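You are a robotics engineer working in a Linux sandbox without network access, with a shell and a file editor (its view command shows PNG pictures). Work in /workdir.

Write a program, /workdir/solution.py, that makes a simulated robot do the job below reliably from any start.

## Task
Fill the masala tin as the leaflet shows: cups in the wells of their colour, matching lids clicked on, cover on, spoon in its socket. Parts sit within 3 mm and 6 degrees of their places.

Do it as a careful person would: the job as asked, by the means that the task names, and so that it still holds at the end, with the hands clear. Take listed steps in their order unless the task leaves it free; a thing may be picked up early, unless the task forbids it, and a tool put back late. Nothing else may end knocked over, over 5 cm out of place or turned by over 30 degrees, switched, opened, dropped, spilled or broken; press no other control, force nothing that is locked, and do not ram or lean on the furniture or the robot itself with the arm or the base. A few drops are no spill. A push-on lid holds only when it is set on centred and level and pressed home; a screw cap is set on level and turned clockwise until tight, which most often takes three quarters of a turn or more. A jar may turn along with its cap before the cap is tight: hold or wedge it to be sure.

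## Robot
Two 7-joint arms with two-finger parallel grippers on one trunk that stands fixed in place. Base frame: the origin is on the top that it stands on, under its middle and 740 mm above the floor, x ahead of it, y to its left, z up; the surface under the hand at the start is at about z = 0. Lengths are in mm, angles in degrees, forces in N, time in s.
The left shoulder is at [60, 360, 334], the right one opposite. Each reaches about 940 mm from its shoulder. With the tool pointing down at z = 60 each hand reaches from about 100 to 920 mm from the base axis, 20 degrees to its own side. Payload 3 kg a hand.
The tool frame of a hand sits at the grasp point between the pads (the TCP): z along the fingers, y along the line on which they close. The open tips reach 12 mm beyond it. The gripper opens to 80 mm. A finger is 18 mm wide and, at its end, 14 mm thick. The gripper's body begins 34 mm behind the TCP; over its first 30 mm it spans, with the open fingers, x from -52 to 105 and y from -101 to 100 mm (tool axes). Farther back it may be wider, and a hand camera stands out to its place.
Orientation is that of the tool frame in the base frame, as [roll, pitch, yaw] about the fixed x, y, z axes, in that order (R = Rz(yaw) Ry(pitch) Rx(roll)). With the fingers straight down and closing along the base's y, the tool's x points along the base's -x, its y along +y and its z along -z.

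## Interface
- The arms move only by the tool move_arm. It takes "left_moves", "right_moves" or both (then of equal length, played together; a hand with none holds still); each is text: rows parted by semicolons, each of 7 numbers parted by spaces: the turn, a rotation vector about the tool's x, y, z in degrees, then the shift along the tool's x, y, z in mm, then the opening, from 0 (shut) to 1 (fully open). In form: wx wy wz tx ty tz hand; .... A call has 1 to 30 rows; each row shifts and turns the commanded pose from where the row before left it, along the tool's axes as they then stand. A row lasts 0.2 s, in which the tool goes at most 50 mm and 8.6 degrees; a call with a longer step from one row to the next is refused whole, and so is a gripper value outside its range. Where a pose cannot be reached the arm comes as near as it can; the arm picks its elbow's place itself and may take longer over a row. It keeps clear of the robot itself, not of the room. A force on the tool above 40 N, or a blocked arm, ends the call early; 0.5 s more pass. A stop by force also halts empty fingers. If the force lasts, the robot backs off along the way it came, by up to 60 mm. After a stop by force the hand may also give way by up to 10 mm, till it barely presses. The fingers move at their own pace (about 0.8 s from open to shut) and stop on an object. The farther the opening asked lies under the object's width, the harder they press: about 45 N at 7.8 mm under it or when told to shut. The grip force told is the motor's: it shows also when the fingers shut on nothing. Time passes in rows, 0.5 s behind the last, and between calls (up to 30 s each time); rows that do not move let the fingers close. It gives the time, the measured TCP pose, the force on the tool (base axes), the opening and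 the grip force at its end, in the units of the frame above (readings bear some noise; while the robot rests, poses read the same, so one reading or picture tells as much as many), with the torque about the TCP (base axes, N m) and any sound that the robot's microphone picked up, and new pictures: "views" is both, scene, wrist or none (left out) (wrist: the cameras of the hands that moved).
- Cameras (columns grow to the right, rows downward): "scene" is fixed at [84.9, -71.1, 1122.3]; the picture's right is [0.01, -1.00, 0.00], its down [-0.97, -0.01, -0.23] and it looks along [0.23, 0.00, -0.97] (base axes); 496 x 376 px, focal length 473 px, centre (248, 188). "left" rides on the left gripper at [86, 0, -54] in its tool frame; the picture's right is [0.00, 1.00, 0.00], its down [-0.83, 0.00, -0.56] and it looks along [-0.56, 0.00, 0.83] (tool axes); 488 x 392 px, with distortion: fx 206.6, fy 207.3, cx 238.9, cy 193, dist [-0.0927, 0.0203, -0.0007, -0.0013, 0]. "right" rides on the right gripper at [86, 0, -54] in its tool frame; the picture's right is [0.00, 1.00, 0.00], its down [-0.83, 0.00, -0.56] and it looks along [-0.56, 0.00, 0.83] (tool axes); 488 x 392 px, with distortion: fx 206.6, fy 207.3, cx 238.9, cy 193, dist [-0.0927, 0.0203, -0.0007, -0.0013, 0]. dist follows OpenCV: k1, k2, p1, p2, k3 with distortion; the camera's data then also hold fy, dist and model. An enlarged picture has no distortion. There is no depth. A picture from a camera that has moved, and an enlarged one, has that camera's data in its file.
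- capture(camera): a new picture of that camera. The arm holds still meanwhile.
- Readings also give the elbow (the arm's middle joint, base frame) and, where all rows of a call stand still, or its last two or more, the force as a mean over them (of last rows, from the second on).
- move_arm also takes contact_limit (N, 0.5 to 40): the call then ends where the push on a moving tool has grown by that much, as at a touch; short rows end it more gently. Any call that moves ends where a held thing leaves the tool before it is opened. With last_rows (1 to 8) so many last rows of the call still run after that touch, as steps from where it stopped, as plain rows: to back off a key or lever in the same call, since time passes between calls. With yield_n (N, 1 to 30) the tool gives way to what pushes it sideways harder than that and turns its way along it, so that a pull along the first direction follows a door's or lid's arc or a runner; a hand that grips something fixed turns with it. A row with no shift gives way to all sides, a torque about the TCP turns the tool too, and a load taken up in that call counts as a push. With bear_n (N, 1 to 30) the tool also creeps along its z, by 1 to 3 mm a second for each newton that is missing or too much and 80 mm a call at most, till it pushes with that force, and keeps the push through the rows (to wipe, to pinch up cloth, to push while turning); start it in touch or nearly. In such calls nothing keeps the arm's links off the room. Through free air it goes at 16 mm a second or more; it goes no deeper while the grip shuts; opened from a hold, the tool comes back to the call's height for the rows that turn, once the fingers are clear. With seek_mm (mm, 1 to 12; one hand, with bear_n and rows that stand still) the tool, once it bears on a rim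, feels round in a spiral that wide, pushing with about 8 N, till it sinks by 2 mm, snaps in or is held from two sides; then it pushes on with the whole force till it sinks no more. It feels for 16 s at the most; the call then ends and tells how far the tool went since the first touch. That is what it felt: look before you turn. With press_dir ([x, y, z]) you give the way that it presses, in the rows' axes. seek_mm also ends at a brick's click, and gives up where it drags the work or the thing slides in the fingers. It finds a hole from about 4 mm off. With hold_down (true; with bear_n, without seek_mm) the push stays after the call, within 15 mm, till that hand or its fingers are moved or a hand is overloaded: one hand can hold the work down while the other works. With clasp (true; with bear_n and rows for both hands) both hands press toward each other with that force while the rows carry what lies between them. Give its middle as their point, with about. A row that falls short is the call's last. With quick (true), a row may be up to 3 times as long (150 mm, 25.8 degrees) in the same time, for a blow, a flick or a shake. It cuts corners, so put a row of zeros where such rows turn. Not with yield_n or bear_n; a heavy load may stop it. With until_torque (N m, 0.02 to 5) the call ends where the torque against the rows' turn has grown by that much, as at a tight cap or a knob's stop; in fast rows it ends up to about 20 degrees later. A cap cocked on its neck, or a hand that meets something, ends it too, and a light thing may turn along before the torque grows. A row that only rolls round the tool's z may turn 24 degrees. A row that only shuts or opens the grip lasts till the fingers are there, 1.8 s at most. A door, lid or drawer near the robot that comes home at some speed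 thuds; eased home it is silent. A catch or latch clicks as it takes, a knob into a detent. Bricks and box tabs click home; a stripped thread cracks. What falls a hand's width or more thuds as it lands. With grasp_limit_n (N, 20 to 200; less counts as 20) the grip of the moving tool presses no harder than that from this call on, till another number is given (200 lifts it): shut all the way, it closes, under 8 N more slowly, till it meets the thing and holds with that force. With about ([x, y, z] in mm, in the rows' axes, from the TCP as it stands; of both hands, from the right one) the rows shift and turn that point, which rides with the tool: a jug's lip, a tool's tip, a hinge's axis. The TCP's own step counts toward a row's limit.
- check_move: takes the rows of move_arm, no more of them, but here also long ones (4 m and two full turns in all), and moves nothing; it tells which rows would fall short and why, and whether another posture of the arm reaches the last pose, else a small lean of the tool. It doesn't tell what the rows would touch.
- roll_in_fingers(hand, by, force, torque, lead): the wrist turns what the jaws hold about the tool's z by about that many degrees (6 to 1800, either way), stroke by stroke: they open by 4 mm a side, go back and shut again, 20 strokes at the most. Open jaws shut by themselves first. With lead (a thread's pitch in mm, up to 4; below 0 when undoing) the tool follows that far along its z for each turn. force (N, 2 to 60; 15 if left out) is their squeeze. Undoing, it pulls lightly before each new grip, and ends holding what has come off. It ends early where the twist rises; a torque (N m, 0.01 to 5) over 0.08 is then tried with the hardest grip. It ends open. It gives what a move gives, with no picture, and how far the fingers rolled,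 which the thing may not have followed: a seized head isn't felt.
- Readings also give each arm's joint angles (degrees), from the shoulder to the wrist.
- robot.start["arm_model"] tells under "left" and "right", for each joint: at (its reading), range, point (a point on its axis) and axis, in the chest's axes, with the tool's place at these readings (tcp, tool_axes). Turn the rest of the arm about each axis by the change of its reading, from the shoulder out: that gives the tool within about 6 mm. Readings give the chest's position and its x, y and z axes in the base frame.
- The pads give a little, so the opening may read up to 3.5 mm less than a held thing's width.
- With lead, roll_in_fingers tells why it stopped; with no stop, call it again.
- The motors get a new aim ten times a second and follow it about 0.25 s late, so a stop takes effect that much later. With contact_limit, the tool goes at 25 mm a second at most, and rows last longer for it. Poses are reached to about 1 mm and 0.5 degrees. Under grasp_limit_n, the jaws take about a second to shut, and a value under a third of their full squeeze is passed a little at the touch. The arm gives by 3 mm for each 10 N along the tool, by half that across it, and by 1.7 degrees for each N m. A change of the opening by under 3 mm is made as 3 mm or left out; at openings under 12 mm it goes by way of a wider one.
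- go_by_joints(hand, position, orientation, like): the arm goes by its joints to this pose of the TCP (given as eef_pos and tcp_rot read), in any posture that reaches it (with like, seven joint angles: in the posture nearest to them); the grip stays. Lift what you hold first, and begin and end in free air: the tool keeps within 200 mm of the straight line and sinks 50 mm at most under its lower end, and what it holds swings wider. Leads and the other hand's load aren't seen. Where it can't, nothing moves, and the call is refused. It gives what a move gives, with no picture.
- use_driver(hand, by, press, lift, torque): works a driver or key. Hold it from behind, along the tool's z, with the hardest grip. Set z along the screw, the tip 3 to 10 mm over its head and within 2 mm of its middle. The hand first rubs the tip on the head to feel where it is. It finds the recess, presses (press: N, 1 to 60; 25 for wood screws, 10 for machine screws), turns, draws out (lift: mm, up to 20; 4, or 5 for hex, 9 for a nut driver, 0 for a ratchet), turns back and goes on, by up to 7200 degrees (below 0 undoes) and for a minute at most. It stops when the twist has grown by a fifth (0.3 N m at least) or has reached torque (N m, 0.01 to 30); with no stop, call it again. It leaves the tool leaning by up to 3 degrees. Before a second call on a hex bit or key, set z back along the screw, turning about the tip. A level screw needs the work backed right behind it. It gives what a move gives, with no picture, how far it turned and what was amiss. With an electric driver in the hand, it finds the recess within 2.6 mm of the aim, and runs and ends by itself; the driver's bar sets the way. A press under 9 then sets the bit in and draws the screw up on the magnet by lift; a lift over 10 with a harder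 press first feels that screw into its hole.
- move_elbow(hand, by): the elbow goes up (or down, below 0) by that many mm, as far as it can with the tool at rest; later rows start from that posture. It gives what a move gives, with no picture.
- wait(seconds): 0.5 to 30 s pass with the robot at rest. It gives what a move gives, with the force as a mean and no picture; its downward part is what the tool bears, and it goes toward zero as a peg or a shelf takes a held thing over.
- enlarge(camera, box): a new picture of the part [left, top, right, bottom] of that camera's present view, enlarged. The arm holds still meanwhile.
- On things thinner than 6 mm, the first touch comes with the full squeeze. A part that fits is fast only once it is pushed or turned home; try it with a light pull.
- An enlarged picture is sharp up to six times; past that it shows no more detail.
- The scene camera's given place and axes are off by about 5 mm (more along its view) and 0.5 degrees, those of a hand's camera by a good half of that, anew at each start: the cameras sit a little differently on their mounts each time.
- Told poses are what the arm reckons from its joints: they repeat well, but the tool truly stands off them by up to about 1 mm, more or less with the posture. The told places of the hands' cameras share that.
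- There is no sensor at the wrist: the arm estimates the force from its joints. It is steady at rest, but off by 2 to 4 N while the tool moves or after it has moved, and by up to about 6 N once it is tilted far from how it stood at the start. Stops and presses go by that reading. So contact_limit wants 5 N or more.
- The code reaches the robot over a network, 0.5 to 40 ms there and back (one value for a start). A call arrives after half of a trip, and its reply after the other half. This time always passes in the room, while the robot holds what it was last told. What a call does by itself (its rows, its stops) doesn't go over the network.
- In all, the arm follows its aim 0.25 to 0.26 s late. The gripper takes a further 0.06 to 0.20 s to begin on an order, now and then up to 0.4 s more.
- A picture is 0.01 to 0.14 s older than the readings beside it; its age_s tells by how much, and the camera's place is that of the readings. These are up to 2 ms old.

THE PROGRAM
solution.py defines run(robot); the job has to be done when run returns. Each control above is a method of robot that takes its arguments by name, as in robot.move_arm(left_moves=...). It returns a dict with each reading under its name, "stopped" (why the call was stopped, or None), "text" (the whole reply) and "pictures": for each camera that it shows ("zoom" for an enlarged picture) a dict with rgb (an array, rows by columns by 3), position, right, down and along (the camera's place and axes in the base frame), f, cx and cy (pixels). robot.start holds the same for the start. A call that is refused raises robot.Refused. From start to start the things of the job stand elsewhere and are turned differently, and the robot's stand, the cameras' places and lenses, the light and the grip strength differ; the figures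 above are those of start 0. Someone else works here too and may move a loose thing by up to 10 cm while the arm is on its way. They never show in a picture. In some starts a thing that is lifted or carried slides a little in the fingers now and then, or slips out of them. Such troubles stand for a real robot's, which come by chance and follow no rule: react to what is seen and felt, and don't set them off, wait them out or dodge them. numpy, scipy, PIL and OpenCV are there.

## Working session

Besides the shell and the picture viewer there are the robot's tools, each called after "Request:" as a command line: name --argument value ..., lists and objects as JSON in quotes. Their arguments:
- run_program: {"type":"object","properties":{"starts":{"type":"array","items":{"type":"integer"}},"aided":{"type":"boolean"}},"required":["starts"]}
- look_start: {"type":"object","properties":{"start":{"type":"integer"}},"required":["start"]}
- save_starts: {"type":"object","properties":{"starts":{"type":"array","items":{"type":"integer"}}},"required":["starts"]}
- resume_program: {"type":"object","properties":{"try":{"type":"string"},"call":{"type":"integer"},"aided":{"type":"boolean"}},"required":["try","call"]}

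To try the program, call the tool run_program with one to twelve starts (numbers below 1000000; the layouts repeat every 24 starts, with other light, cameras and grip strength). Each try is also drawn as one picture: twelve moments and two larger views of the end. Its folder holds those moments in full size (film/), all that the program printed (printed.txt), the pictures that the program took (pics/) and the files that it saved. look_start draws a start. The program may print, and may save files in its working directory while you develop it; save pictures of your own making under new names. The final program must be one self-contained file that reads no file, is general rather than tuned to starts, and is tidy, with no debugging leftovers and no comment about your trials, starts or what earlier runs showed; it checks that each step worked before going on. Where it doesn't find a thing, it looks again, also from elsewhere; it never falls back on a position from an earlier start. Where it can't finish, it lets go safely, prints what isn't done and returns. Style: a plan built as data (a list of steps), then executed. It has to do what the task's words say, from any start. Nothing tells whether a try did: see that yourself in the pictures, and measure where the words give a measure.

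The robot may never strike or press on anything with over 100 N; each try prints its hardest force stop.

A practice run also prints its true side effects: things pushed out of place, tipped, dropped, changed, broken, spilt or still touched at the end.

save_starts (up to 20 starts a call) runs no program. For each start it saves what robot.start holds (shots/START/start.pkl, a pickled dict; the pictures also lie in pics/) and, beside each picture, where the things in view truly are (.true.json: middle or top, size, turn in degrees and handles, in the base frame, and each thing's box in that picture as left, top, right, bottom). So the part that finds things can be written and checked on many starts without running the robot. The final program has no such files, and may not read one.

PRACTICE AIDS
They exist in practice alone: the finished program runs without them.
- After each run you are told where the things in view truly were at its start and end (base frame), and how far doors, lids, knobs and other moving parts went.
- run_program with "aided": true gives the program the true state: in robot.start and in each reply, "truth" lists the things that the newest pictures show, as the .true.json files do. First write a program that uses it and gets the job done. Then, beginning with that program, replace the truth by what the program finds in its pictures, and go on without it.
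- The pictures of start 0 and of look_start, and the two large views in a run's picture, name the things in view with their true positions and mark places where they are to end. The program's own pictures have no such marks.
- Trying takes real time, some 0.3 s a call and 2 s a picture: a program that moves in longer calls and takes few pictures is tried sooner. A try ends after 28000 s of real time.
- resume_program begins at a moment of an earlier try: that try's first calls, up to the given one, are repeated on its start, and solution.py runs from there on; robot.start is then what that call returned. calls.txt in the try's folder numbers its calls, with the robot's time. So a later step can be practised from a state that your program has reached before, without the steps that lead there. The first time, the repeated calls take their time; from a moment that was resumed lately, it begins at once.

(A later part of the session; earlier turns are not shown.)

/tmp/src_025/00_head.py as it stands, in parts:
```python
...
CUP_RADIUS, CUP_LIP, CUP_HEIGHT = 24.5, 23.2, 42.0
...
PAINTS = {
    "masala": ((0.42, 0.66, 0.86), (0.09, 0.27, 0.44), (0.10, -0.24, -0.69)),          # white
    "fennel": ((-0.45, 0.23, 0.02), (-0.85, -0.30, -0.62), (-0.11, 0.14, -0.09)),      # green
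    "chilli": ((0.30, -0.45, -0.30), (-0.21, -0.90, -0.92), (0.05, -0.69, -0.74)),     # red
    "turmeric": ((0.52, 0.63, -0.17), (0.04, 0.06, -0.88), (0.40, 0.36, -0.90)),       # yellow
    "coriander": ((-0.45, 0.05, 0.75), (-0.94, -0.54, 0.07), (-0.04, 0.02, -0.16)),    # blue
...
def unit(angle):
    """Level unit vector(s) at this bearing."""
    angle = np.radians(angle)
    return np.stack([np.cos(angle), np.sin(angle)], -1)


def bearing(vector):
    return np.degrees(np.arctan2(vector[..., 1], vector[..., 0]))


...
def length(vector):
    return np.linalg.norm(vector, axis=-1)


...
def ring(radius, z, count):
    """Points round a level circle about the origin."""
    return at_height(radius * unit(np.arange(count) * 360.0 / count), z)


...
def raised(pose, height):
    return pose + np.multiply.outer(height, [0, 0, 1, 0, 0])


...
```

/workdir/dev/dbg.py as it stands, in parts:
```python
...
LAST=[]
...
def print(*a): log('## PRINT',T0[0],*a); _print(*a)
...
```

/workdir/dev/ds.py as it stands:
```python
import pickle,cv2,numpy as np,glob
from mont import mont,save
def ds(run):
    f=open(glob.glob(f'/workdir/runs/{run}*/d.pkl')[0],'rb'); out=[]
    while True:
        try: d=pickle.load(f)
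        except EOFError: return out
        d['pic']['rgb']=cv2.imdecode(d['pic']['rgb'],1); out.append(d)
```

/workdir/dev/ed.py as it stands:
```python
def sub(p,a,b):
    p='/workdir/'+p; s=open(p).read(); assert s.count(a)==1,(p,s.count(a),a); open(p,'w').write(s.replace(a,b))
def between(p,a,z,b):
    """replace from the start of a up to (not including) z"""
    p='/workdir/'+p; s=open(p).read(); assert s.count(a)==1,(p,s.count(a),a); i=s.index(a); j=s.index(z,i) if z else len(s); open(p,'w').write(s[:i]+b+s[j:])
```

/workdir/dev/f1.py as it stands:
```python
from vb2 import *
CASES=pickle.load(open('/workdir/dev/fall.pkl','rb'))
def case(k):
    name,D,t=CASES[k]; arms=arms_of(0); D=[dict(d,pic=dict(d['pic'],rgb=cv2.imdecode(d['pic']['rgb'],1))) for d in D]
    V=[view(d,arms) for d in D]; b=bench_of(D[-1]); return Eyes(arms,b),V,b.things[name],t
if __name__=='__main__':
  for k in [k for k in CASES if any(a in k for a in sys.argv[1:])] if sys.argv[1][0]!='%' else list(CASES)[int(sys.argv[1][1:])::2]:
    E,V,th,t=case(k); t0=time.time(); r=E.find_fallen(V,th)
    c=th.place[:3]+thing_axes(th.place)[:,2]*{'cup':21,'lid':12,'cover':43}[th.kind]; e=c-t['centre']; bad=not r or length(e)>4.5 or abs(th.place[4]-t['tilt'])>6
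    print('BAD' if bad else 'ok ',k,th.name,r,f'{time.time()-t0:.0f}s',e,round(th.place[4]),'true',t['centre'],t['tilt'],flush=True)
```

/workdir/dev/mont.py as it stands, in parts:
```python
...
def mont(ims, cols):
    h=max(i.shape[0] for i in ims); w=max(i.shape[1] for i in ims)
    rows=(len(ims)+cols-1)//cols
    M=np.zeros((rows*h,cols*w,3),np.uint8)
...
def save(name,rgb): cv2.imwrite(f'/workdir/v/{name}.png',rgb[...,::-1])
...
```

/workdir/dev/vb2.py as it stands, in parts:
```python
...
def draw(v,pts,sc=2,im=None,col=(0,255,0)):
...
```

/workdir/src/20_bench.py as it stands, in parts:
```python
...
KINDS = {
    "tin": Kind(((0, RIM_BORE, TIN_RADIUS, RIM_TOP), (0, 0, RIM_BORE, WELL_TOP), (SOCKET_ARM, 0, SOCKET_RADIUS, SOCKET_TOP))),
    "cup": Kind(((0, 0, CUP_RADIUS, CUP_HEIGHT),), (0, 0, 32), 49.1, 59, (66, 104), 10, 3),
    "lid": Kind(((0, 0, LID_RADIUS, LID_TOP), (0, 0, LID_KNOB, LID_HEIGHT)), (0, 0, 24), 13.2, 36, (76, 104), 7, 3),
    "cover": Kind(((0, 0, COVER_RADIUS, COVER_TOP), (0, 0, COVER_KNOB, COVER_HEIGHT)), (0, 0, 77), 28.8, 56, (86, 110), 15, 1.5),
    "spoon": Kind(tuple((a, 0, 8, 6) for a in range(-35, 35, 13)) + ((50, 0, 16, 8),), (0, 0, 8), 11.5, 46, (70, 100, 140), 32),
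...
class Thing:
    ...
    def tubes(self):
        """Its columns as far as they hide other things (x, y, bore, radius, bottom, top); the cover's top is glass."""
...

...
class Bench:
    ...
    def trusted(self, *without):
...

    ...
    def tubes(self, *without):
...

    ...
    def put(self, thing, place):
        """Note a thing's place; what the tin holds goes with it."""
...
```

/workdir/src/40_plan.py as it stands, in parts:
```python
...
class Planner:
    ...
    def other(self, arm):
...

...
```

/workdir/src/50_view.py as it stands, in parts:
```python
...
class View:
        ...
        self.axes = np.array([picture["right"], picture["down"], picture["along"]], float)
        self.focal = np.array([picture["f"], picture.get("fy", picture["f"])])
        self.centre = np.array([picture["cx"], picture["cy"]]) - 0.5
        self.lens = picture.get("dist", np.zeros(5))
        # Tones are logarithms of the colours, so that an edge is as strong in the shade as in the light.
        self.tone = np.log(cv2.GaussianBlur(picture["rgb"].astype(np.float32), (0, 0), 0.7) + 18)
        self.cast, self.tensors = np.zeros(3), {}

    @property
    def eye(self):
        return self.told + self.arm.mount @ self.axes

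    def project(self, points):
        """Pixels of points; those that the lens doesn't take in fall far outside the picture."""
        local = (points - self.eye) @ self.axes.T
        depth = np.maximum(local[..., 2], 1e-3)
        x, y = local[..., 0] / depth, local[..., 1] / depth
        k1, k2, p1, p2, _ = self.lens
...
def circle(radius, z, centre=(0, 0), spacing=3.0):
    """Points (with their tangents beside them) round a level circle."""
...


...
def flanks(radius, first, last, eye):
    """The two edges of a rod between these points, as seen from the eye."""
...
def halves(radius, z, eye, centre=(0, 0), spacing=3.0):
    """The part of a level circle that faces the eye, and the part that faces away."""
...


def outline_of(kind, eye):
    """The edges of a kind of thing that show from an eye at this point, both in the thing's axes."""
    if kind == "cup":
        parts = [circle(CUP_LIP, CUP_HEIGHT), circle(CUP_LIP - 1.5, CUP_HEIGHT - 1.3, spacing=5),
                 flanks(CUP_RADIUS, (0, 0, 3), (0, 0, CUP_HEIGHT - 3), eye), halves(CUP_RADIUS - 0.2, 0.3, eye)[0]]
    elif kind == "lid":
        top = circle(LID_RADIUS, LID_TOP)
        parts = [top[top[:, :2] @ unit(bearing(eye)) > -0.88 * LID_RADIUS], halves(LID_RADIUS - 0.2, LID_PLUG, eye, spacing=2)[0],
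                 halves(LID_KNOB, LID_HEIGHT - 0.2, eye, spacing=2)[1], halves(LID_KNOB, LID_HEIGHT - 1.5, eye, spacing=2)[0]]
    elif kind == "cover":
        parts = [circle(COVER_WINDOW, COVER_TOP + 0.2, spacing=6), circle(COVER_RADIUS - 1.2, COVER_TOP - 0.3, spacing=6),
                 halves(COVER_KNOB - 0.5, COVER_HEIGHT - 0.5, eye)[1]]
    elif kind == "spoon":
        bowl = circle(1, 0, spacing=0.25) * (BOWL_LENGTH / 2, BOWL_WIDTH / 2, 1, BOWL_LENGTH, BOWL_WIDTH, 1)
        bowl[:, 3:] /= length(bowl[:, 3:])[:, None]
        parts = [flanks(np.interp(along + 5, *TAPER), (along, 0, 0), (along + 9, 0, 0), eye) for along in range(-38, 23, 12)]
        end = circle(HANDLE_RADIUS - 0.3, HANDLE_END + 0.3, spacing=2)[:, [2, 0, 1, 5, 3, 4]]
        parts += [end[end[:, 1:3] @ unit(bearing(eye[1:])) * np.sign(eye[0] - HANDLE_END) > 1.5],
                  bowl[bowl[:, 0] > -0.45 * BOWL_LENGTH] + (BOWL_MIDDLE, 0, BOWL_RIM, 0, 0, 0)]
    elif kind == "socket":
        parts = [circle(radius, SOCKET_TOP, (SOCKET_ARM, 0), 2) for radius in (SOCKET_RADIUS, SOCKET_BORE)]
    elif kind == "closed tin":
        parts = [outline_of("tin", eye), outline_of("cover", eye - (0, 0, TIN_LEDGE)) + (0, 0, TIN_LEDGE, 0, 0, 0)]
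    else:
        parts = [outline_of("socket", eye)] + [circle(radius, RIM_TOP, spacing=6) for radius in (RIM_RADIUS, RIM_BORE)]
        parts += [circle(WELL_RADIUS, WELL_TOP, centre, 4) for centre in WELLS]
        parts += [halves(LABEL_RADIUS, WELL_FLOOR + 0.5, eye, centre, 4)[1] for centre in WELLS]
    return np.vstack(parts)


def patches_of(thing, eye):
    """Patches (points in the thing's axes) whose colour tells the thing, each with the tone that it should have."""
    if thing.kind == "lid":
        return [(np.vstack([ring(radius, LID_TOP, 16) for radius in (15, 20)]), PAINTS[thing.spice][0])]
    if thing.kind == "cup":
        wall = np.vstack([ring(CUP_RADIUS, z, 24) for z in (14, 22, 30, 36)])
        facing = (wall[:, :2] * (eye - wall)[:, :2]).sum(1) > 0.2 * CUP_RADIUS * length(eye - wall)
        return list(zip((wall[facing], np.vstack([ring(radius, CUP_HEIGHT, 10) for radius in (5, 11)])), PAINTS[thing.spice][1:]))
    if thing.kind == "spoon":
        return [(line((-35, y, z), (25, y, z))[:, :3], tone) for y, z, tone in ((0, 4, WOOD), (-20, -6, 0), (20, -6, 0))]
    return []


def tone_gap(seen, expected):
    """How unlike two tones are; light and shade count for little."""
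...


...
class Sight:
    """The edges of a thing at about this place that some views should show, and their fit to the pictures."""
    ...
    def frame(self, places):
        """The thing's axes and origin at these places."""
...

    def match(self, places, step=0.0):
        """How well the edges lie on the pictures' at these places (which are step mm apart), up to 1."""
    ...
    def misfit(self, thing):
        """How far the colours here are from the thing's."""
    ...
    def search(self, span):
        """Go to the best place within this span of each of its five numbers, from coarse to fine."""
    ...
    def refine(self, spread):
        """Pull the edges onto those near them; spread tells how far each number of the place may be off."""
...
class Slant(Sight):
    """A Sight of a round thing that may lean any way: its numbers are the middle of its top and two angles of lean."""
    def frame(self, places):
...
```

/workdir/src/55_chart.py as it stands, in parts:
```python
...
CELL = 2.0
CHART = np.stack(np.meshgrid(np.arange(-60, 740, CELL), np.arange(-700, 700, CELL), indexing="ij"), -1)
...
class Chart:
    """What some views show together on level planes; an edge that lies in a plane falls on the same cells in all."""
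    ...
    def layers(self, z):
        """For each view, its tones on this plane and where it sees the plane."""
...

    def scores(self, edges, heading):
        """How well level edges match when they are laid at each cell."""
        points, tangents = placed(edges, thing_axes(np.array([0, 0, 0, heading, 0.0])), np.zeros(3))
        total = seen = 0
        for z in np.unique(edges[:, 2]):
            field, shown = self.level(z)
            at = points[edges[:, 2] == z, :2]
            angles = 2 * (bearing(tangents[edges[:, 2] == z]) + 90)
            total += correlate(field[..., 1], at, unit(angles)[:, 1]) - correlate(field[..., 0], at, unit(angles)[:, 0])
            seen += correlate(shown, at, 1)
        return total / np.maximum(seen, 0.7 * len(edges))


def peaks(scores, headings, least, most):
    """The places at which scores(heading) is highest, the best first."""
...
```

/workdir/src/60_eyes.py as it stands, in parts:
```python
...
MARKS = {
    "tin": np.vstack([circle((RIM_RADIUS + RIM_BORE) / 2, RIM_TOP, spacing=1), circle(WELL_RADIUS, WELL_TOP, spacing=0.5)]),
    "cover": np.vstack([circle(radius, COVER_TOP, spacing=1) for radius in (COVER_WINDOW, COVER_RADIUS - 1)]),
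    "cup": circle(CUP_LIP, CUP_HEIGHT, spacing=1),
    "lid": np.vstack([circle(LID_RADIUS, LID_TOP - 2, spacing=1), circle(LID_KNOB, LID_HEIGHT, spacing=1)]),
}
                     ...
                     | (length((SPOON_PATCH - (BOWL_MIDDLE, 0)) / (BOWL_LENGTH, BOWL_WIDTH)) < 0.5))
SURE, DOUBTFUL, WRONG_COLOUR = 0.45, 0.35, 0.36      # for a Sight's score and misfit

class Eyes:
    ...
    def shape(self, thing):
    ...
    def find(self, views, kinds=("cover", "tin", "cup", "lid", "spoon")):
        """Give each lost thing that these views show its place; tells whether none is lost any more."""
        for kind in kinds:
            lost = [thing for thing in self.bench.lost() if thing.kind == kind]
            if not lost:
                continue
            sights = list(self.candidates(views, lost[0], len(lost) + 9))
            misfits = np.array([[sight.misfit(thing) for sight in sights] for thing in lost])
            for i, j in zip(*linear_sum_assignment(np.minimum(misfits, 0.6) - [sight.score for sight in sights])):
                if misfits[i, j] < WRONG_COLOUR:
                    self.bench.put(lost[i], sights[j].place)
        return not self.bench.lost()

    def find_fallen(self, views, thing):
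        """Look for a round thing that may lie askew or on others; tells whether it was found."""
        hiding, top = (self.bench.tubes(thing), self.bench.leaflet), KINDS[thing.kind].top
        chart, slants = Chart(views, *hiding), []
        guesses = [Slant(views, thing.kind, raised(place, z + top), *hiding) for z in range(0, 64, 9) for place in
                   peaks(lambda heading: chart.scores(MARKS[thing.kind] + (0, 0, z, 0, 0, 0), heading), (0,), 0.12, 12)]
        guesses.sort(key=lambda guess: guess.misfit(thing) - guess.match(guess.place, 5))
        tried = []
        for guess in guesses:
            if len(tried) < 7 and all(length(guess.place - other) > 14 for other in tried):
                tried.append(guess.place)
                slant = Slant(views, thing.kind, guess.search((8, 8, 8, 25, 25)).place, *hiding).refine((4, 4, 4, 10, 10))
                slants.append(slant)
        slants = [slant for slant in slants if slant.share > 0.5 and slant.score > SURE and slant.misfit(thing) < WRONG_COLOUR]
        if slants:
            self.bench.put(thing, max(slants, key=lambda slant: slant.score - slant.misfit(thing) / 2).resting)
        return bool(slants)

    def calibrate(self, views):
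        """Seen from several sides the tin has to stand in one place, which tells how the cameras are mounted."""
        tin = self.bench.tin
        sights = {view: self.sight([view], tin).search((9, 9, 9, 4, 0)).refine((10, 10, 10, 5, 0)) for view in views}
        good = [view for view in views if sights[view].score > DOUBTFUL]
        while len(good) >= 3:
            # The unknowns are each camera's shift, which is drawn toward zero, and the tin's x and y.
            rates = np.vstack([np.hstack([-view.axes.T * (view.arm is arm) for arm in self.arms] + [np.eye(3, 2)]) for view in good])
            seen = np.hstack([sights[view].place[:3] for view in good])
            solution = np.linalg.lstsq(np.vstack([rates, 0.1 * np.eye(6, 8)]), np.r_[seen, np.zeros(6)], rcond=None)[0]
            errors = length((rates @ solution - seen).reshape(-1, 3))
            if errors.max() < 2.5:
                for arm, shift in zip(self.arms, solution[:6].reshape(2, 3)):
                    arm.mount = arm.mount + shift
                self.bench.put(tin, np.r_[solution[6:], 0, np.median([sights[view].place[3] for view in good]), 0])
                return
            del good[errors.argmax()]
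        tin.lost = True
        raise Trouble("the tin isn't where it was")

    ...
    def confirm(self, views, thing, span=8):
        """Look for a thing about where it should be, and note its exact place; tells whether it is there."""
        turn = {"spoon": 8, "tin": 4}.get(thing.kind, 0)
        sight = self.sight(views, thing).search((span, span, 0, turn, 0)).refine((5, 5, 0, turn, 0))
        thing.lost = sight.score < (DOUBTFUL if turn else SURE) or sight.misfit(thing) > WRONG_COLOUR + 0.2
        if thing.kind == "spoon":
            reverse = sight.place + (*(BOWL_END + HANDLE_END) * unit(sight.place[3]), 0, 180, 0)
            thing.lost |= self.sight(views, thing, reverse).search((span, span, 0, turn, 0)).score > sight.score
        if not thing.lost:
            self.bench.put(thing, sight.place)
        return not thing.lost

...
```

View /workdir/v/a.png

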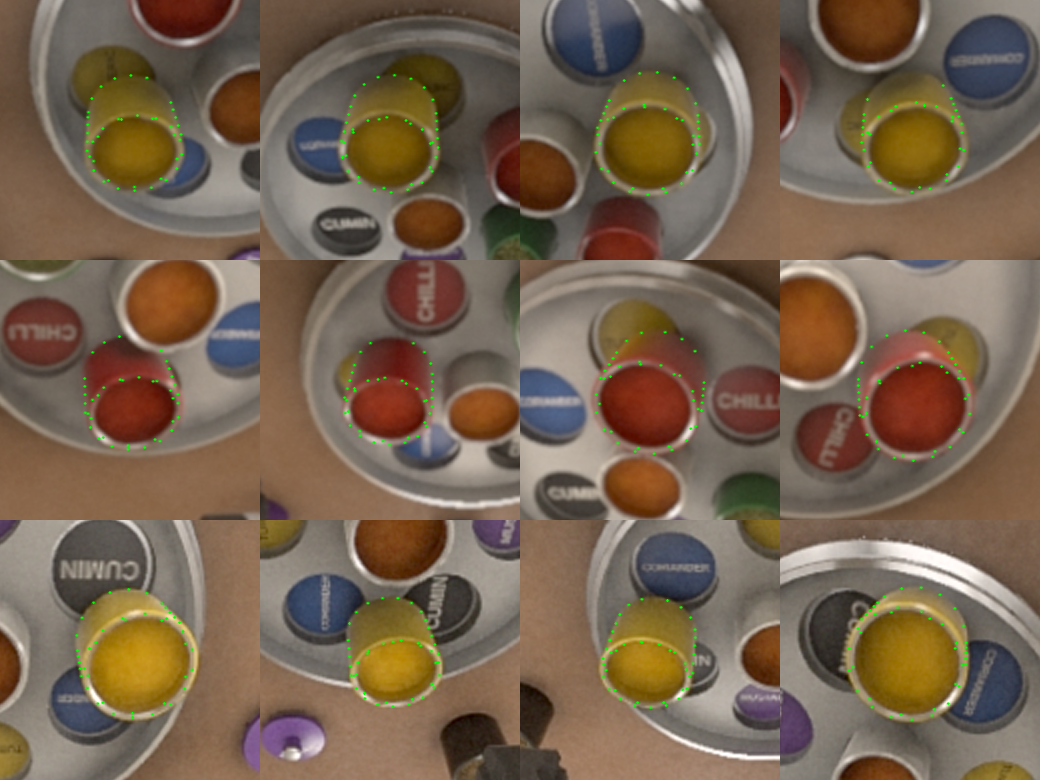

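```bash
cd /workdir; awk '/STEP masala cup/{f=1} f' runs/026_start38/log.txt | grep -v -e ' pic ' -e 'go_b' -e 'refused' | cut -c1-215 | sed -n 10,52p; echo; grep -n -A14 'take chilli cup.*40[0-9]\..,100' runs/026_start27/log.txt | grep -v -e ' pic ' -e 'go_b' | cut -c1-200
```

```text
      l move 132.30 [361.0,400.5,33.3,360.0,14.9] F [0.8,-0.8,-0.5] w 58.40 {'contact_limit': 8.0} 
      l move 133.90 [361.1,400.3,33.3,359.8,14.9] F [0.5,-0.6,-0.2] w 48.20  
      l move 135.10 [360.2,401.1,99.9,359.8,14.9] F [-0.1,-0.2,-1.0] w 48.20  
      l move 136.00 [413.3,369.4,99.3,359.8,15.0] F [0.3,0.3,-2.0] w 48.20  
      l move 138.80 [413.3,369.6,45.5,359.8,14.9] F [1.6,-0.6,0.2] w 48.20 {'contact_limit': 8.0} 
      l move 140.60 [413.3,369.3,32.9,359.8,14.9] F [1.0,-0.7,0.6] w 48.20 {'contact_limit': 6} ["stopped in row 6 (left hand): the force on the tool changed by as much as was asked; the commanded pose now lies on t
      l move 141.50 [413.2,369.3,32.9,359.8,14.9] F [0.9,-0.7,0.0] w 57.20  
      l move 142.80 [412.8,369.4,104.7,359.8,14.9] F [0.9,-0.4,0.1] w 57.20  
#  take masala cup left [410.2,369.3,0.0,0.0,0.0] lean 0.00 turn 0.00 h 315.00 merit 32.91 to [349.3,209.8,36.0,314.7,0.0]
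      l move 144.90 [413.1,369.5,104.7,359.8,14.9] F [1.0,-0.4,0.0] w 57.20  
    confirm masala cup True 0.89 0.14 by [-0.9,-0.6,0.0,0.0] err [-0.7 -0.3  0. ] tilt 0
    confirm chilli cup True 0.82 0.10 by [-0.4,-0.0,0.0,0.0] err [1.6 0.5 0. ] tilt 0
    confirm mustard cup True 0.81 0.05 by [-1.7,-2.4,0.0,0.0] err [0.6 0.8 0. ] tilt 0
      l move 147.70 [408.5,368.8,107.9,315.3,-0.2] F [1.5,0.1,-0.2] w 57.20  
      l move 150.10 [408.1,368.2,62.1,315.3,-0.1] F [1.3,-0.2,0.9] w 57.20 {'contact_limit': 8.0} 
    confirm masala cup True 0.88 0.15 by [0.4,-0.4,0.0,0.0] err [-0.3 -0.7  0. ] tilt 0
      l move 152.00 [409.3,368.0,32.0,315.3,-0.1] F [0.2,-1.0,0.1] w 57.20 {'contact_limit': 8.0} 
      l move 153.40 [409.3,368.1,32.0,315.3,-0.1] F [0.4,-0.9,0.0] w 48.80  
      l move 154.80 [408.9,368.8,98.4,315.3,-0.1] F [0.8,-0.3,0.3] w 16.40  ['stopped in row 3 (left hand): the held thing left the tool; the commanded pose is now the measured one']
## PRINT 154.80 masala cup into its well: the masala cup slipped
      l move 155.90 [408.3,368.9,150.2,315.3,-0.1] F [-0.5,0.1,0.4] w 0.00  
      l move 157.50 [408.5,368.9,150.5,315.3,-0.1] F [-0.2,0.1,0.3] w 79.20  
## fallen masala cup True 4 14s [419.3,373.6,0.0,0.0,0.0] true ([420.0, 374.0, 21.0], [0.0, 42.0], 0, True)
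#  take masala cup left [419.3,373.6,0.0,0.0,0.0] lean 0.00 turn 0.00 h 315.00 merit 34.08 to [349.3,209.8,36.0,314.7,0.0]
      l move 188.40 [408.6,389.1,170.0,630.0,-0.1] F [1.7,-0.6,0.0] w 59.20  
    confirm masala cup True 0.89 0.14 by [0.0,-0.7,0.0,0.0] err [-0.7 -1.   0. ] tilt 0
    confirm chilli cup True 0.82 0.09 by [0.2,-0.1,0.0,0.0] err [1.8 0.4 0. ] tilt 0
    confirm mustard cup True 0.80 0.06 by [-1.3,-0.8,0.0,0.0] err [-0.8  0.   0. ] tilt 0
      l move 191.30 [419.3,372.9,108.4,675.0,-0.4] F [-0.4,-0.5,-0.4] w 59.20  
      l move 193.70 [419.6,372.9,62.5,675.0,-0.4] F [1.4,0.4,0.1] w 59.20 {'contact_limit': 8.0} 
    confirm masala cup True 0.90 0.16 by [0.7,0.1,0.0,0.0] err [-0.  -0.9  0. ] tilt 0
      l move 195.50 [420.0,373.5,32.6,675.0,-0.3] F [0.6,0.0,0.4] w 59.20 {'contact_limit': 8.0} 
      l move 197.00 [420.1,373.0,32.6,675.0,-0.3] F [0.7,-0.3,0.3] w 48.20  
      l move 198.10 [418.5,372.6,98.8,675.0,-0.3] F [1.6,0.1,-1.1] w 48.20  
      l move 199.70 [348.2,209.8,98.6,674.4,-0.3] F [0.6,0.0,0.1] w 62.20  
      l move 201.00 [348.3,209.7,98.5,674.4,-0.3] F [0.5,0.0,0.2] w 0.00  
## DROP masala cup [366.8,250.7,98.0,674.8,0.0] d 44.54
## PRINT 201.00 masala cup into its well: the masala cup slipped
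      l move 202.10 [348.7,209.6,149.2,674.4,-0.3] F [1.1,0.0,0.5] w 0.00  
      l move 203.70 [348.8,209.5,149.2,674.4,-0.3] F [1.0,0.0,0.6] w 80.00  
## fallen masala cup True 4 10s [-0.9,-64.1,38.7,40.8,37.3] true ([312.0, 200.0, 33.0], [1.0, 65.0], 71, True)
      l move 233.60 [52.9,-74.0,244.9,828.0,-0.8] F [0.2,0.0,0.6] w 80.00  
      l move 235.50 [17.7,-81.2,241.1,816.0,-0.1] F [2.1,-0.1,1.8] w 80.00  ["left hand out of reach, approached as far as the arm can: row 3 (row 3: the arm would meet the robot's body; short by 18.0 mm and 6.0 deg

280:#  take chilli cup left [402.2,100.5,10.8,-50.1,4.4] lean 0.00 turn 0.00 h -35.13 merit 49.64 to [385.5,49.2,36.0,-45.2,0.0]
281-      l move 395.20 [401.5,120.2,139.9,1709.9,0.1] F [0.7,0.6,1.1] w 59.40  
285-    confirm chilli cup True 0.78 0.49 by [-0.5,-1.0,0.0,0.0] err [-2.3  0.5 -3.2] tilt 0
286-      l move 398.20 [407.6,94.8,118.5,1764.9,4.3] F [-0.6,0.6,1.5] w 59.40  
287-      l move 400.50 [404.7,97.3,73.0,1764.9,4.3] F [-0.7,0.3,0.9] w 59.40 {'contact_limit': 8.0} 
289-    confirm chilli cup True 0.76 0.29 by [0.5,0.3,0.0,0.0] err [-1.7  0.9 -3.2] tilt 0
290-      l move 402.30 [403.3,98.6,43.0,1764.9,4.3] F [-1.2,0.3,2.0] w 59.40 {'contact_limit': 8.0} 
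291-      l move 403.70 [403.4,98.6,43.1,1764.9,4.3] F [-1.3,0.4,2.0] w 49.10  
292-      l move 405.10 [402.9,98.4,98.1,1764.9,4.3] F [-0.2,0.9,1.7] w 29.50  ['stopped in row 3 (left hand): the held thing left the tool; the commanded pose is now the measured one']
293-## PRINT 405.10 chilli cup into its well: the chilli cup slipped
294-      l move 406.20 [402.6,98.6,150.0,1764.9,4.3] F [-0.8,1.1,-1.0] w 0.00  
```

```bash
cd /workdir/dev; cat > /tmp/t.py <<'E'
from vb2 import *
for run in ['026_start38','026_start27','026_start32','026_start31','026_start34']:
    D=ds(run); last={}
    for d in D:
        for n in d['seen']:
            c=np.array(d['truth'][n]['centre'])
            if n in last and length((c-last[n][0])[:2])>10 and n not in d['tag'] : print(run,n,last[n],'->',c,d['n'],d['t'],d['tag'])
            last[n]=c,d['n'],d['t']
E
./py /tmp/t.py; grep -n -B8 -A8 'hand met something' ../runs/026_start34/log.txt | cut -c1-200
```

```text
026_start38 tin (array([350., 195.,  18.]), 22, 103.6) -> [354. 129.  18.] 23 127.1 masala cup into its well
026_start38 spoon (array([521., 176.,   6.]), 22, 103.6) -> [493.  94.   6.] 23 127.1 masala cup into its well
026_start27 spoon (array([510., 118.,   6.]), 16, 82.2) -> [530.  26.   6.] 17 100.4 masala cup into its well
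026_start27 cover (array([ 475., -179.,   43.]), 43, 249.1) -> [ 504. -236.   43.] 44 273.3 fennel cup into its well
026_start32 mustard lid (array([409.,  -9.,  12.]), 159, 860.7) -> [405. -29.  12.] 160 875.6 coriander cup into its well
026_start34 spoon (array([ 526., -131.,    6.]), 25, 117.5) -> [559. 202.   6.] 26 133.8 masala cup into its well
47-      pic 14
48-      pic 15
49-    confirm spoon True 0.79 0.09 by [-0.8,-2.4,0.0,-1.7] err [ 0.9 -2.   0. ] tilt 90.0 yaw -145.0
50-      r move 76.50 [523.3,-121.3,104.0,288.3,-0.1] F [1.3,2.6,-0.1] w 46.00  
51-      r move 79.40 [523.5,-121.2,43.7,288.3,0.0] F [1.2,1.5,0.7] w 46.00 {'contact_limit': 8.0} 
52-      pic 16
53-    confirm spoon True 0.75 0.11 by [0.3,-0.6,0.0,1.0] err [ 1.4 -2.5  0. ] tilt 90.0 yaw -145.0
54-      r move 81.50 [523.3,-121.3,16.3,288.3,0.0] F [0.7,0.9,-0.7] w 46.00 {'contact_limit': 8.0} ["stopped in row 1 (right hand): the force on the tool changed by as much as was asked; the commande
55:## PRINT 81.50 lay the spoon ready: the hand met something over the spoon
56-      r move 83.00 [522.9,-122.1,103.9,288.3,0.1] F [2.3,0.2,-2.0] w 46.00  
57-      r go_b 86.10 [339.9,-500.8,599.7,334.8,0.0] F [1.2,1.2,-0.4] w 46.00  
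58-      l go_b 88.40 [409.3,129.4,339.1,360.0,0.0] F [-0.9,0.1,-0.6] w 80.10  
59-      pic 17
60-      l go_b 90.00 [409.8,130.3,339.5,360.2,33.8] F [-0.6,0.7,-0.8] w 80.10  
61-      pic 18
62-      l go_b 92.10 [409.6,480.8,340.3,360.1,34.0] F [-0.3,-0.9,0.2] w 80.10  
63-      pic 19
```

```bash
cd /workdir/dev; cat > /tmp/t.py <<'E'
from f1 import *
ims=[]
for k in ['026_27_112','026_28_29','026_34_78','026_36_49','026_38_39']:
    E,V,th,t=case(k); o=np.array(t['centre'])
    for v in V:
        im=draw(v,o[None],2); u=(v.project(o)*2).astype(int).clip(100,(976-100,784-100)); ims.append(im[u[1]-100:u[1]+100,u[0]-100:u[0]+100])
save('a',mont(ims,4))
E
./py /tmp/t.py
```

```text
(no output)
```

View /workdir/v/a.png

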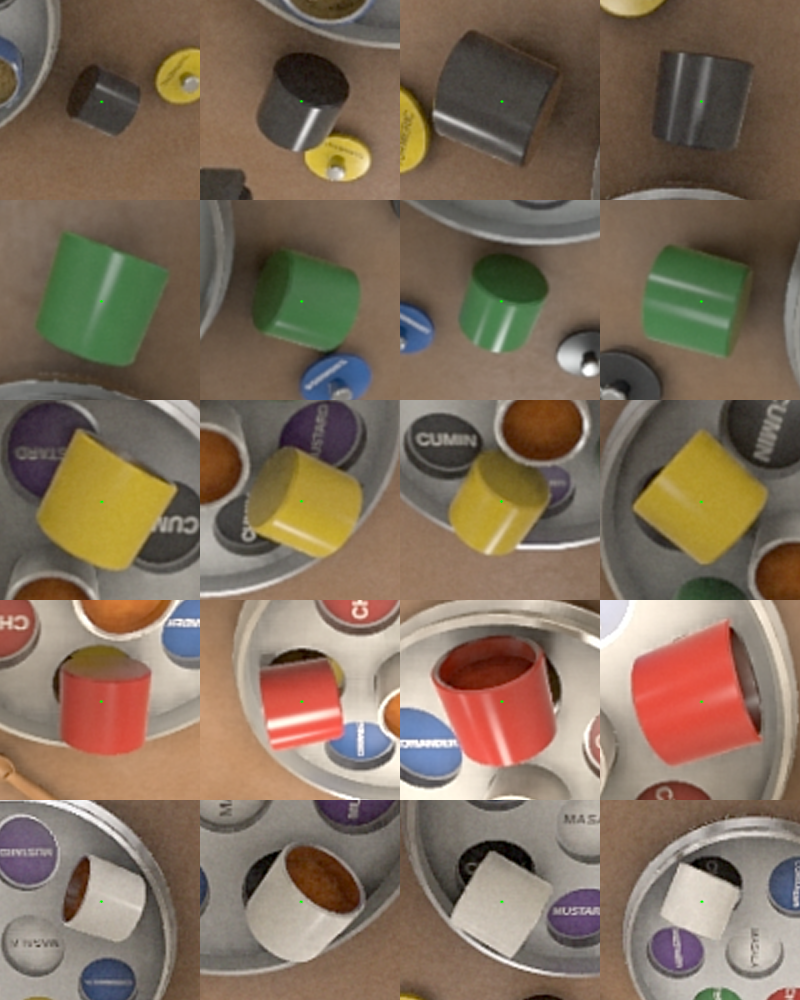

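```bash
cat > /tmp/e.py <<'E'
from ed import *
sub('src/50_view.py','''        parts = [circle(CUP_LIP, CUP_HEIGHT), circle(CUP_LIP - 1.5, CUP_HEIGHT - 1.3, spacing=5),
                 flanks(CUP_RADIUS, (0, 0, 3), (0, 0, CUP_HEIGHT - 3), eye), halves(CUP_RADIUS - 0.2, 0.3, eye)[0]]
''','''        parts = [flanks(CUP_RADIUS, (0, 0, 3), (0, 0, CUP_HEIGHT - 3), eye), *halves(CUP_RADIUS - 0.2, 0.3, eye)[:1 + (eye[2] < -10)]]
        parts += ([circle(CUP_LIP, CUP_HEIGHT), circle(CUP_LIP - 1.5, CUP_HEIGHT - 1.3, spacing=5)] if eye[2] > CUP_HEIGHT + 10
                  else [halves(CUP_RADIUS - 0.5, CUP_HEIGHT, eye)[0]])
''')
sub('src/50_view.py','''        return list(zip((wall[facing], np.vstack([ring(radius, CUP_HEIGHT, 10) for radius in (5, 11)])), PAINTS[thing.spice][1:]))
''','''        mouth = np.vstack([ring(radius, CUP_HEIGHT, 10) for radius in (5, 11)])
        return list(zip((wall[facing], mouth[mouth[:, 2] + 30 < eye[2]]), PAINTS[thing.spice][1:]))
''')
between('src/50_view.py','''    @property
    def resting(self):''','','''    def settled(self, views, span, spread):
        """The best fit within this span, with the edges that show from there."""
        return Slant(views, self.kind, copy(self).search(span).place, *self.hiding).refine(spread)

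    def reversed(self, views):
        """The same shape with its ends swapped."""
        lean = self.place[3:]
        return Slant(views, self.kind, np.r_[self.frame(self.place)[1], lean - 180 * lean / length(lean)], *self.hiding)

    @property
    def resting(self):
        """The thing's place in the usual terms."""
        (axes, origin), lean = self.frame(self.place), length(self.place[3:])
        return np.r_[origin, bearing(axes[:2, 2]), lean] if lean else np.r_[origin[:2], origin[2] * (origin[2] > 3), 0, 0]


''')
sub('src/55_chart.py','''    def scores(self, edges, heading):''','''    def tint(self, z, tone):
        """How nearly the cells round each have this tone in all the views, up to 1."""
        total, count = np.zeros((2, *CHART.shape[:2]), np.float32)
        for tones, seen in self.layers(z):
            total += np.exp(-(tone_gap(tones, tone) / 0.35) ** 2) * seen
            count += seen
        return cv2.GaussianBlur(total / np.maximum(count, 2), (0, 0), 12 / CELL)

    def scores(self, edges, heading):''')
between('src/60_eyes.py','    def find_fallen(self, views, thing):','    def calibrate','''    def guesses(self, views, thing):
        """Where a fallen thing may be: where its level edges show at some height; for a cup on its side, its colour."""
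        hiding, top = (self.bench.tubes(thing), self.bench.leaflet), KINDS[thing.kind].top
        chart = Chart(views, *hiding)
        upright = [raised(place, z + top) for z in range(0, 64, 9) for place in
                   peaks(lambda heading: chart.scores(MARKS[thing.kind] + (0, 0, z, 0, 0, 0), heading), (0,), 0.12, 12)]
        lying = [np.r_[place[:2] + top / 2 * unit(heading), z, 85 * unit(heading + 90)]
                 for z in (CUP_RADIUS, CUP_RADIUS + 12) if thing.kind == "cup"
                 for place in peaks(lambda heading: chart.tint(z + 10, PAINTS[thing.spice][0]), (0,), 0.2, 4)
                 for heading in range(0, 360, 30)]
        for places, most in ((upright, 6), (lying, 5)):
            slants = [Slant(views, thing.kind, place, *hiding) for place in places if self.is_likely(thing, place)]
            chosen = []
            for slant in sorted(slants, key=lambda slant: slant.misfit(thing) - slant.match(slant.place, 6)):
                if len(chosen) < most and all(length((slant.place - other)[:3]) > 14 for other in chosen):
                    chosen.append(slant.place)
                    yield slant

    def is_likely(self, thing, top):
        """A fallen thing with its top here would be near where it fell, and wouldn't be just another one."""
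        others = [raised(other.place, KINDS[other.kind].top) for other in self.bench.trusted(thing) if other.kind == thing.kind]
        return length((top - thing.place)[:2]) < 260 and all(length((top - other)[:3] * (1, 1, 0.6)) > 14 for other in others)

    def find_fallen(self, views, thing):
        """Look for a round thing that may lie askew or on others; tells whether it was found."""
        fits = []
        for guess in self.guesses(views, thing):
            fits.append(guess.settled(views, (9, 9, 8, 25, 25), (4, 4, 4, 10, 10)))
            lean = length(fits[-1].place[3:])
            if lean > 55:
                fits.append(fits[-1].reversed(views).refine((4, 4, 4, 10, 10)))
            elif lean < 15:
                level = Slant(views, thing.kind, fits[-1].place * (1, 1, 1, 0, 0), *guess.hiding)
                level = level.settled(views, (4, 4, 6, 0, 0), (3, 3, 3, 0, 0))
                fits[-1] = level if level.score > fits[-1].score - 0.04 else fits[-1]
        fits = [fit for fit in fits if fit.share > 0.5 and fit.score > SURE and fit.misfit(thing) < OTHER_COLOUR
                and self.is_likely(thing, fit.place)]
        if fits:
            self.bench.put(thing, max(fits, key=lambda fit: fit.score - fit.misfit(thing) / 3).resting)
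        return bool(fits)

''')
sub('src/60_eyes.py','''SURE, DOUBTFUL, WRONG_COLOUR = 0.45, 0.35, 0.36      # for a Sight's score and misfit''','''SURE, DOUBTFUL = 0.45, 0.35          # for a Sight's score
OFF_COLOUR, OTHER_COLOUR = 0.36, 0.6      # for its misfit, on the bare table and among reflections''')
sub('src/60_eyes.py','misfits[i, j] < WRONG_COLOUR','misfits[i, j] < OFF_COLOUR')
sub('src/60_eyes.py','> WRONG_COLOUR + 0.2','> OTHER_COLOUR')
sub('dev/f1.py',"t0=time.time(); r=E.find_fallen(V,th)","t0=time.time(); LAST.clear(); r=E.find_fallen(V,th)")
sub('dev/f1.py',"t['centre'],t['tilt'],flush","t['centre'],t['tilt'],sorted([(round(f.score,2),round(float(f.misfit(th)),2),int(length(f.place[3:])),int(length(f.frame(f.place)[1]+f.frame(f.place)[0][:,2]*{'cup':21,'lid':12,'cover':43}[th.kind]-t['centre']))) for f in LAST],key=lambda x:x[1]/3-x[0])[:(4 if bad else 0)],flush")
sub('dev/f1.py',"def case(k):","LAST=[]; _r=Sight.refine\ndef refine(s,a): LAST.append(s); return _r(s,a)\nSight.refine=refine\ndef case(k):")
E
cd /workdir/dev; ./py /tmp/e.py; (timeout 570 ./py f1.py %0 > /tmp/a.txt 2>&1 &  timeout 570 ./py f1.py %1 > /tmp/b.txt 2>&1; wait); cat /tmp/a.txt /tmp/b.txt | grep -c ^ok; cat /tmp/a.txt /tmp/b.txt | grep -v ^ok | sed 's/\.0\b//g' | cut -c1-200
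```

```text
49
BAD 026_32_33 fennel cup True 21s [ 0.9  1.4 -5.3] 29 true [315, -244, 35] 43 [(0.73, 0.44, 0, 247), (0.62, 0.27, 28, 5), (0.71, 0.56, 0, 118), (0.64, 0.42, 4, 240)]
BAD 026_38_39 masala cup True 18s [-1.   0.7 -0.4] 106 true [312, 200, 33] 71 [(0.82, 0.17, 105, 1), (0.82, 0.17, 106, 1), (0.87, 0.34, 72, 1), (0.86, 0.34, 72, 1)]
```

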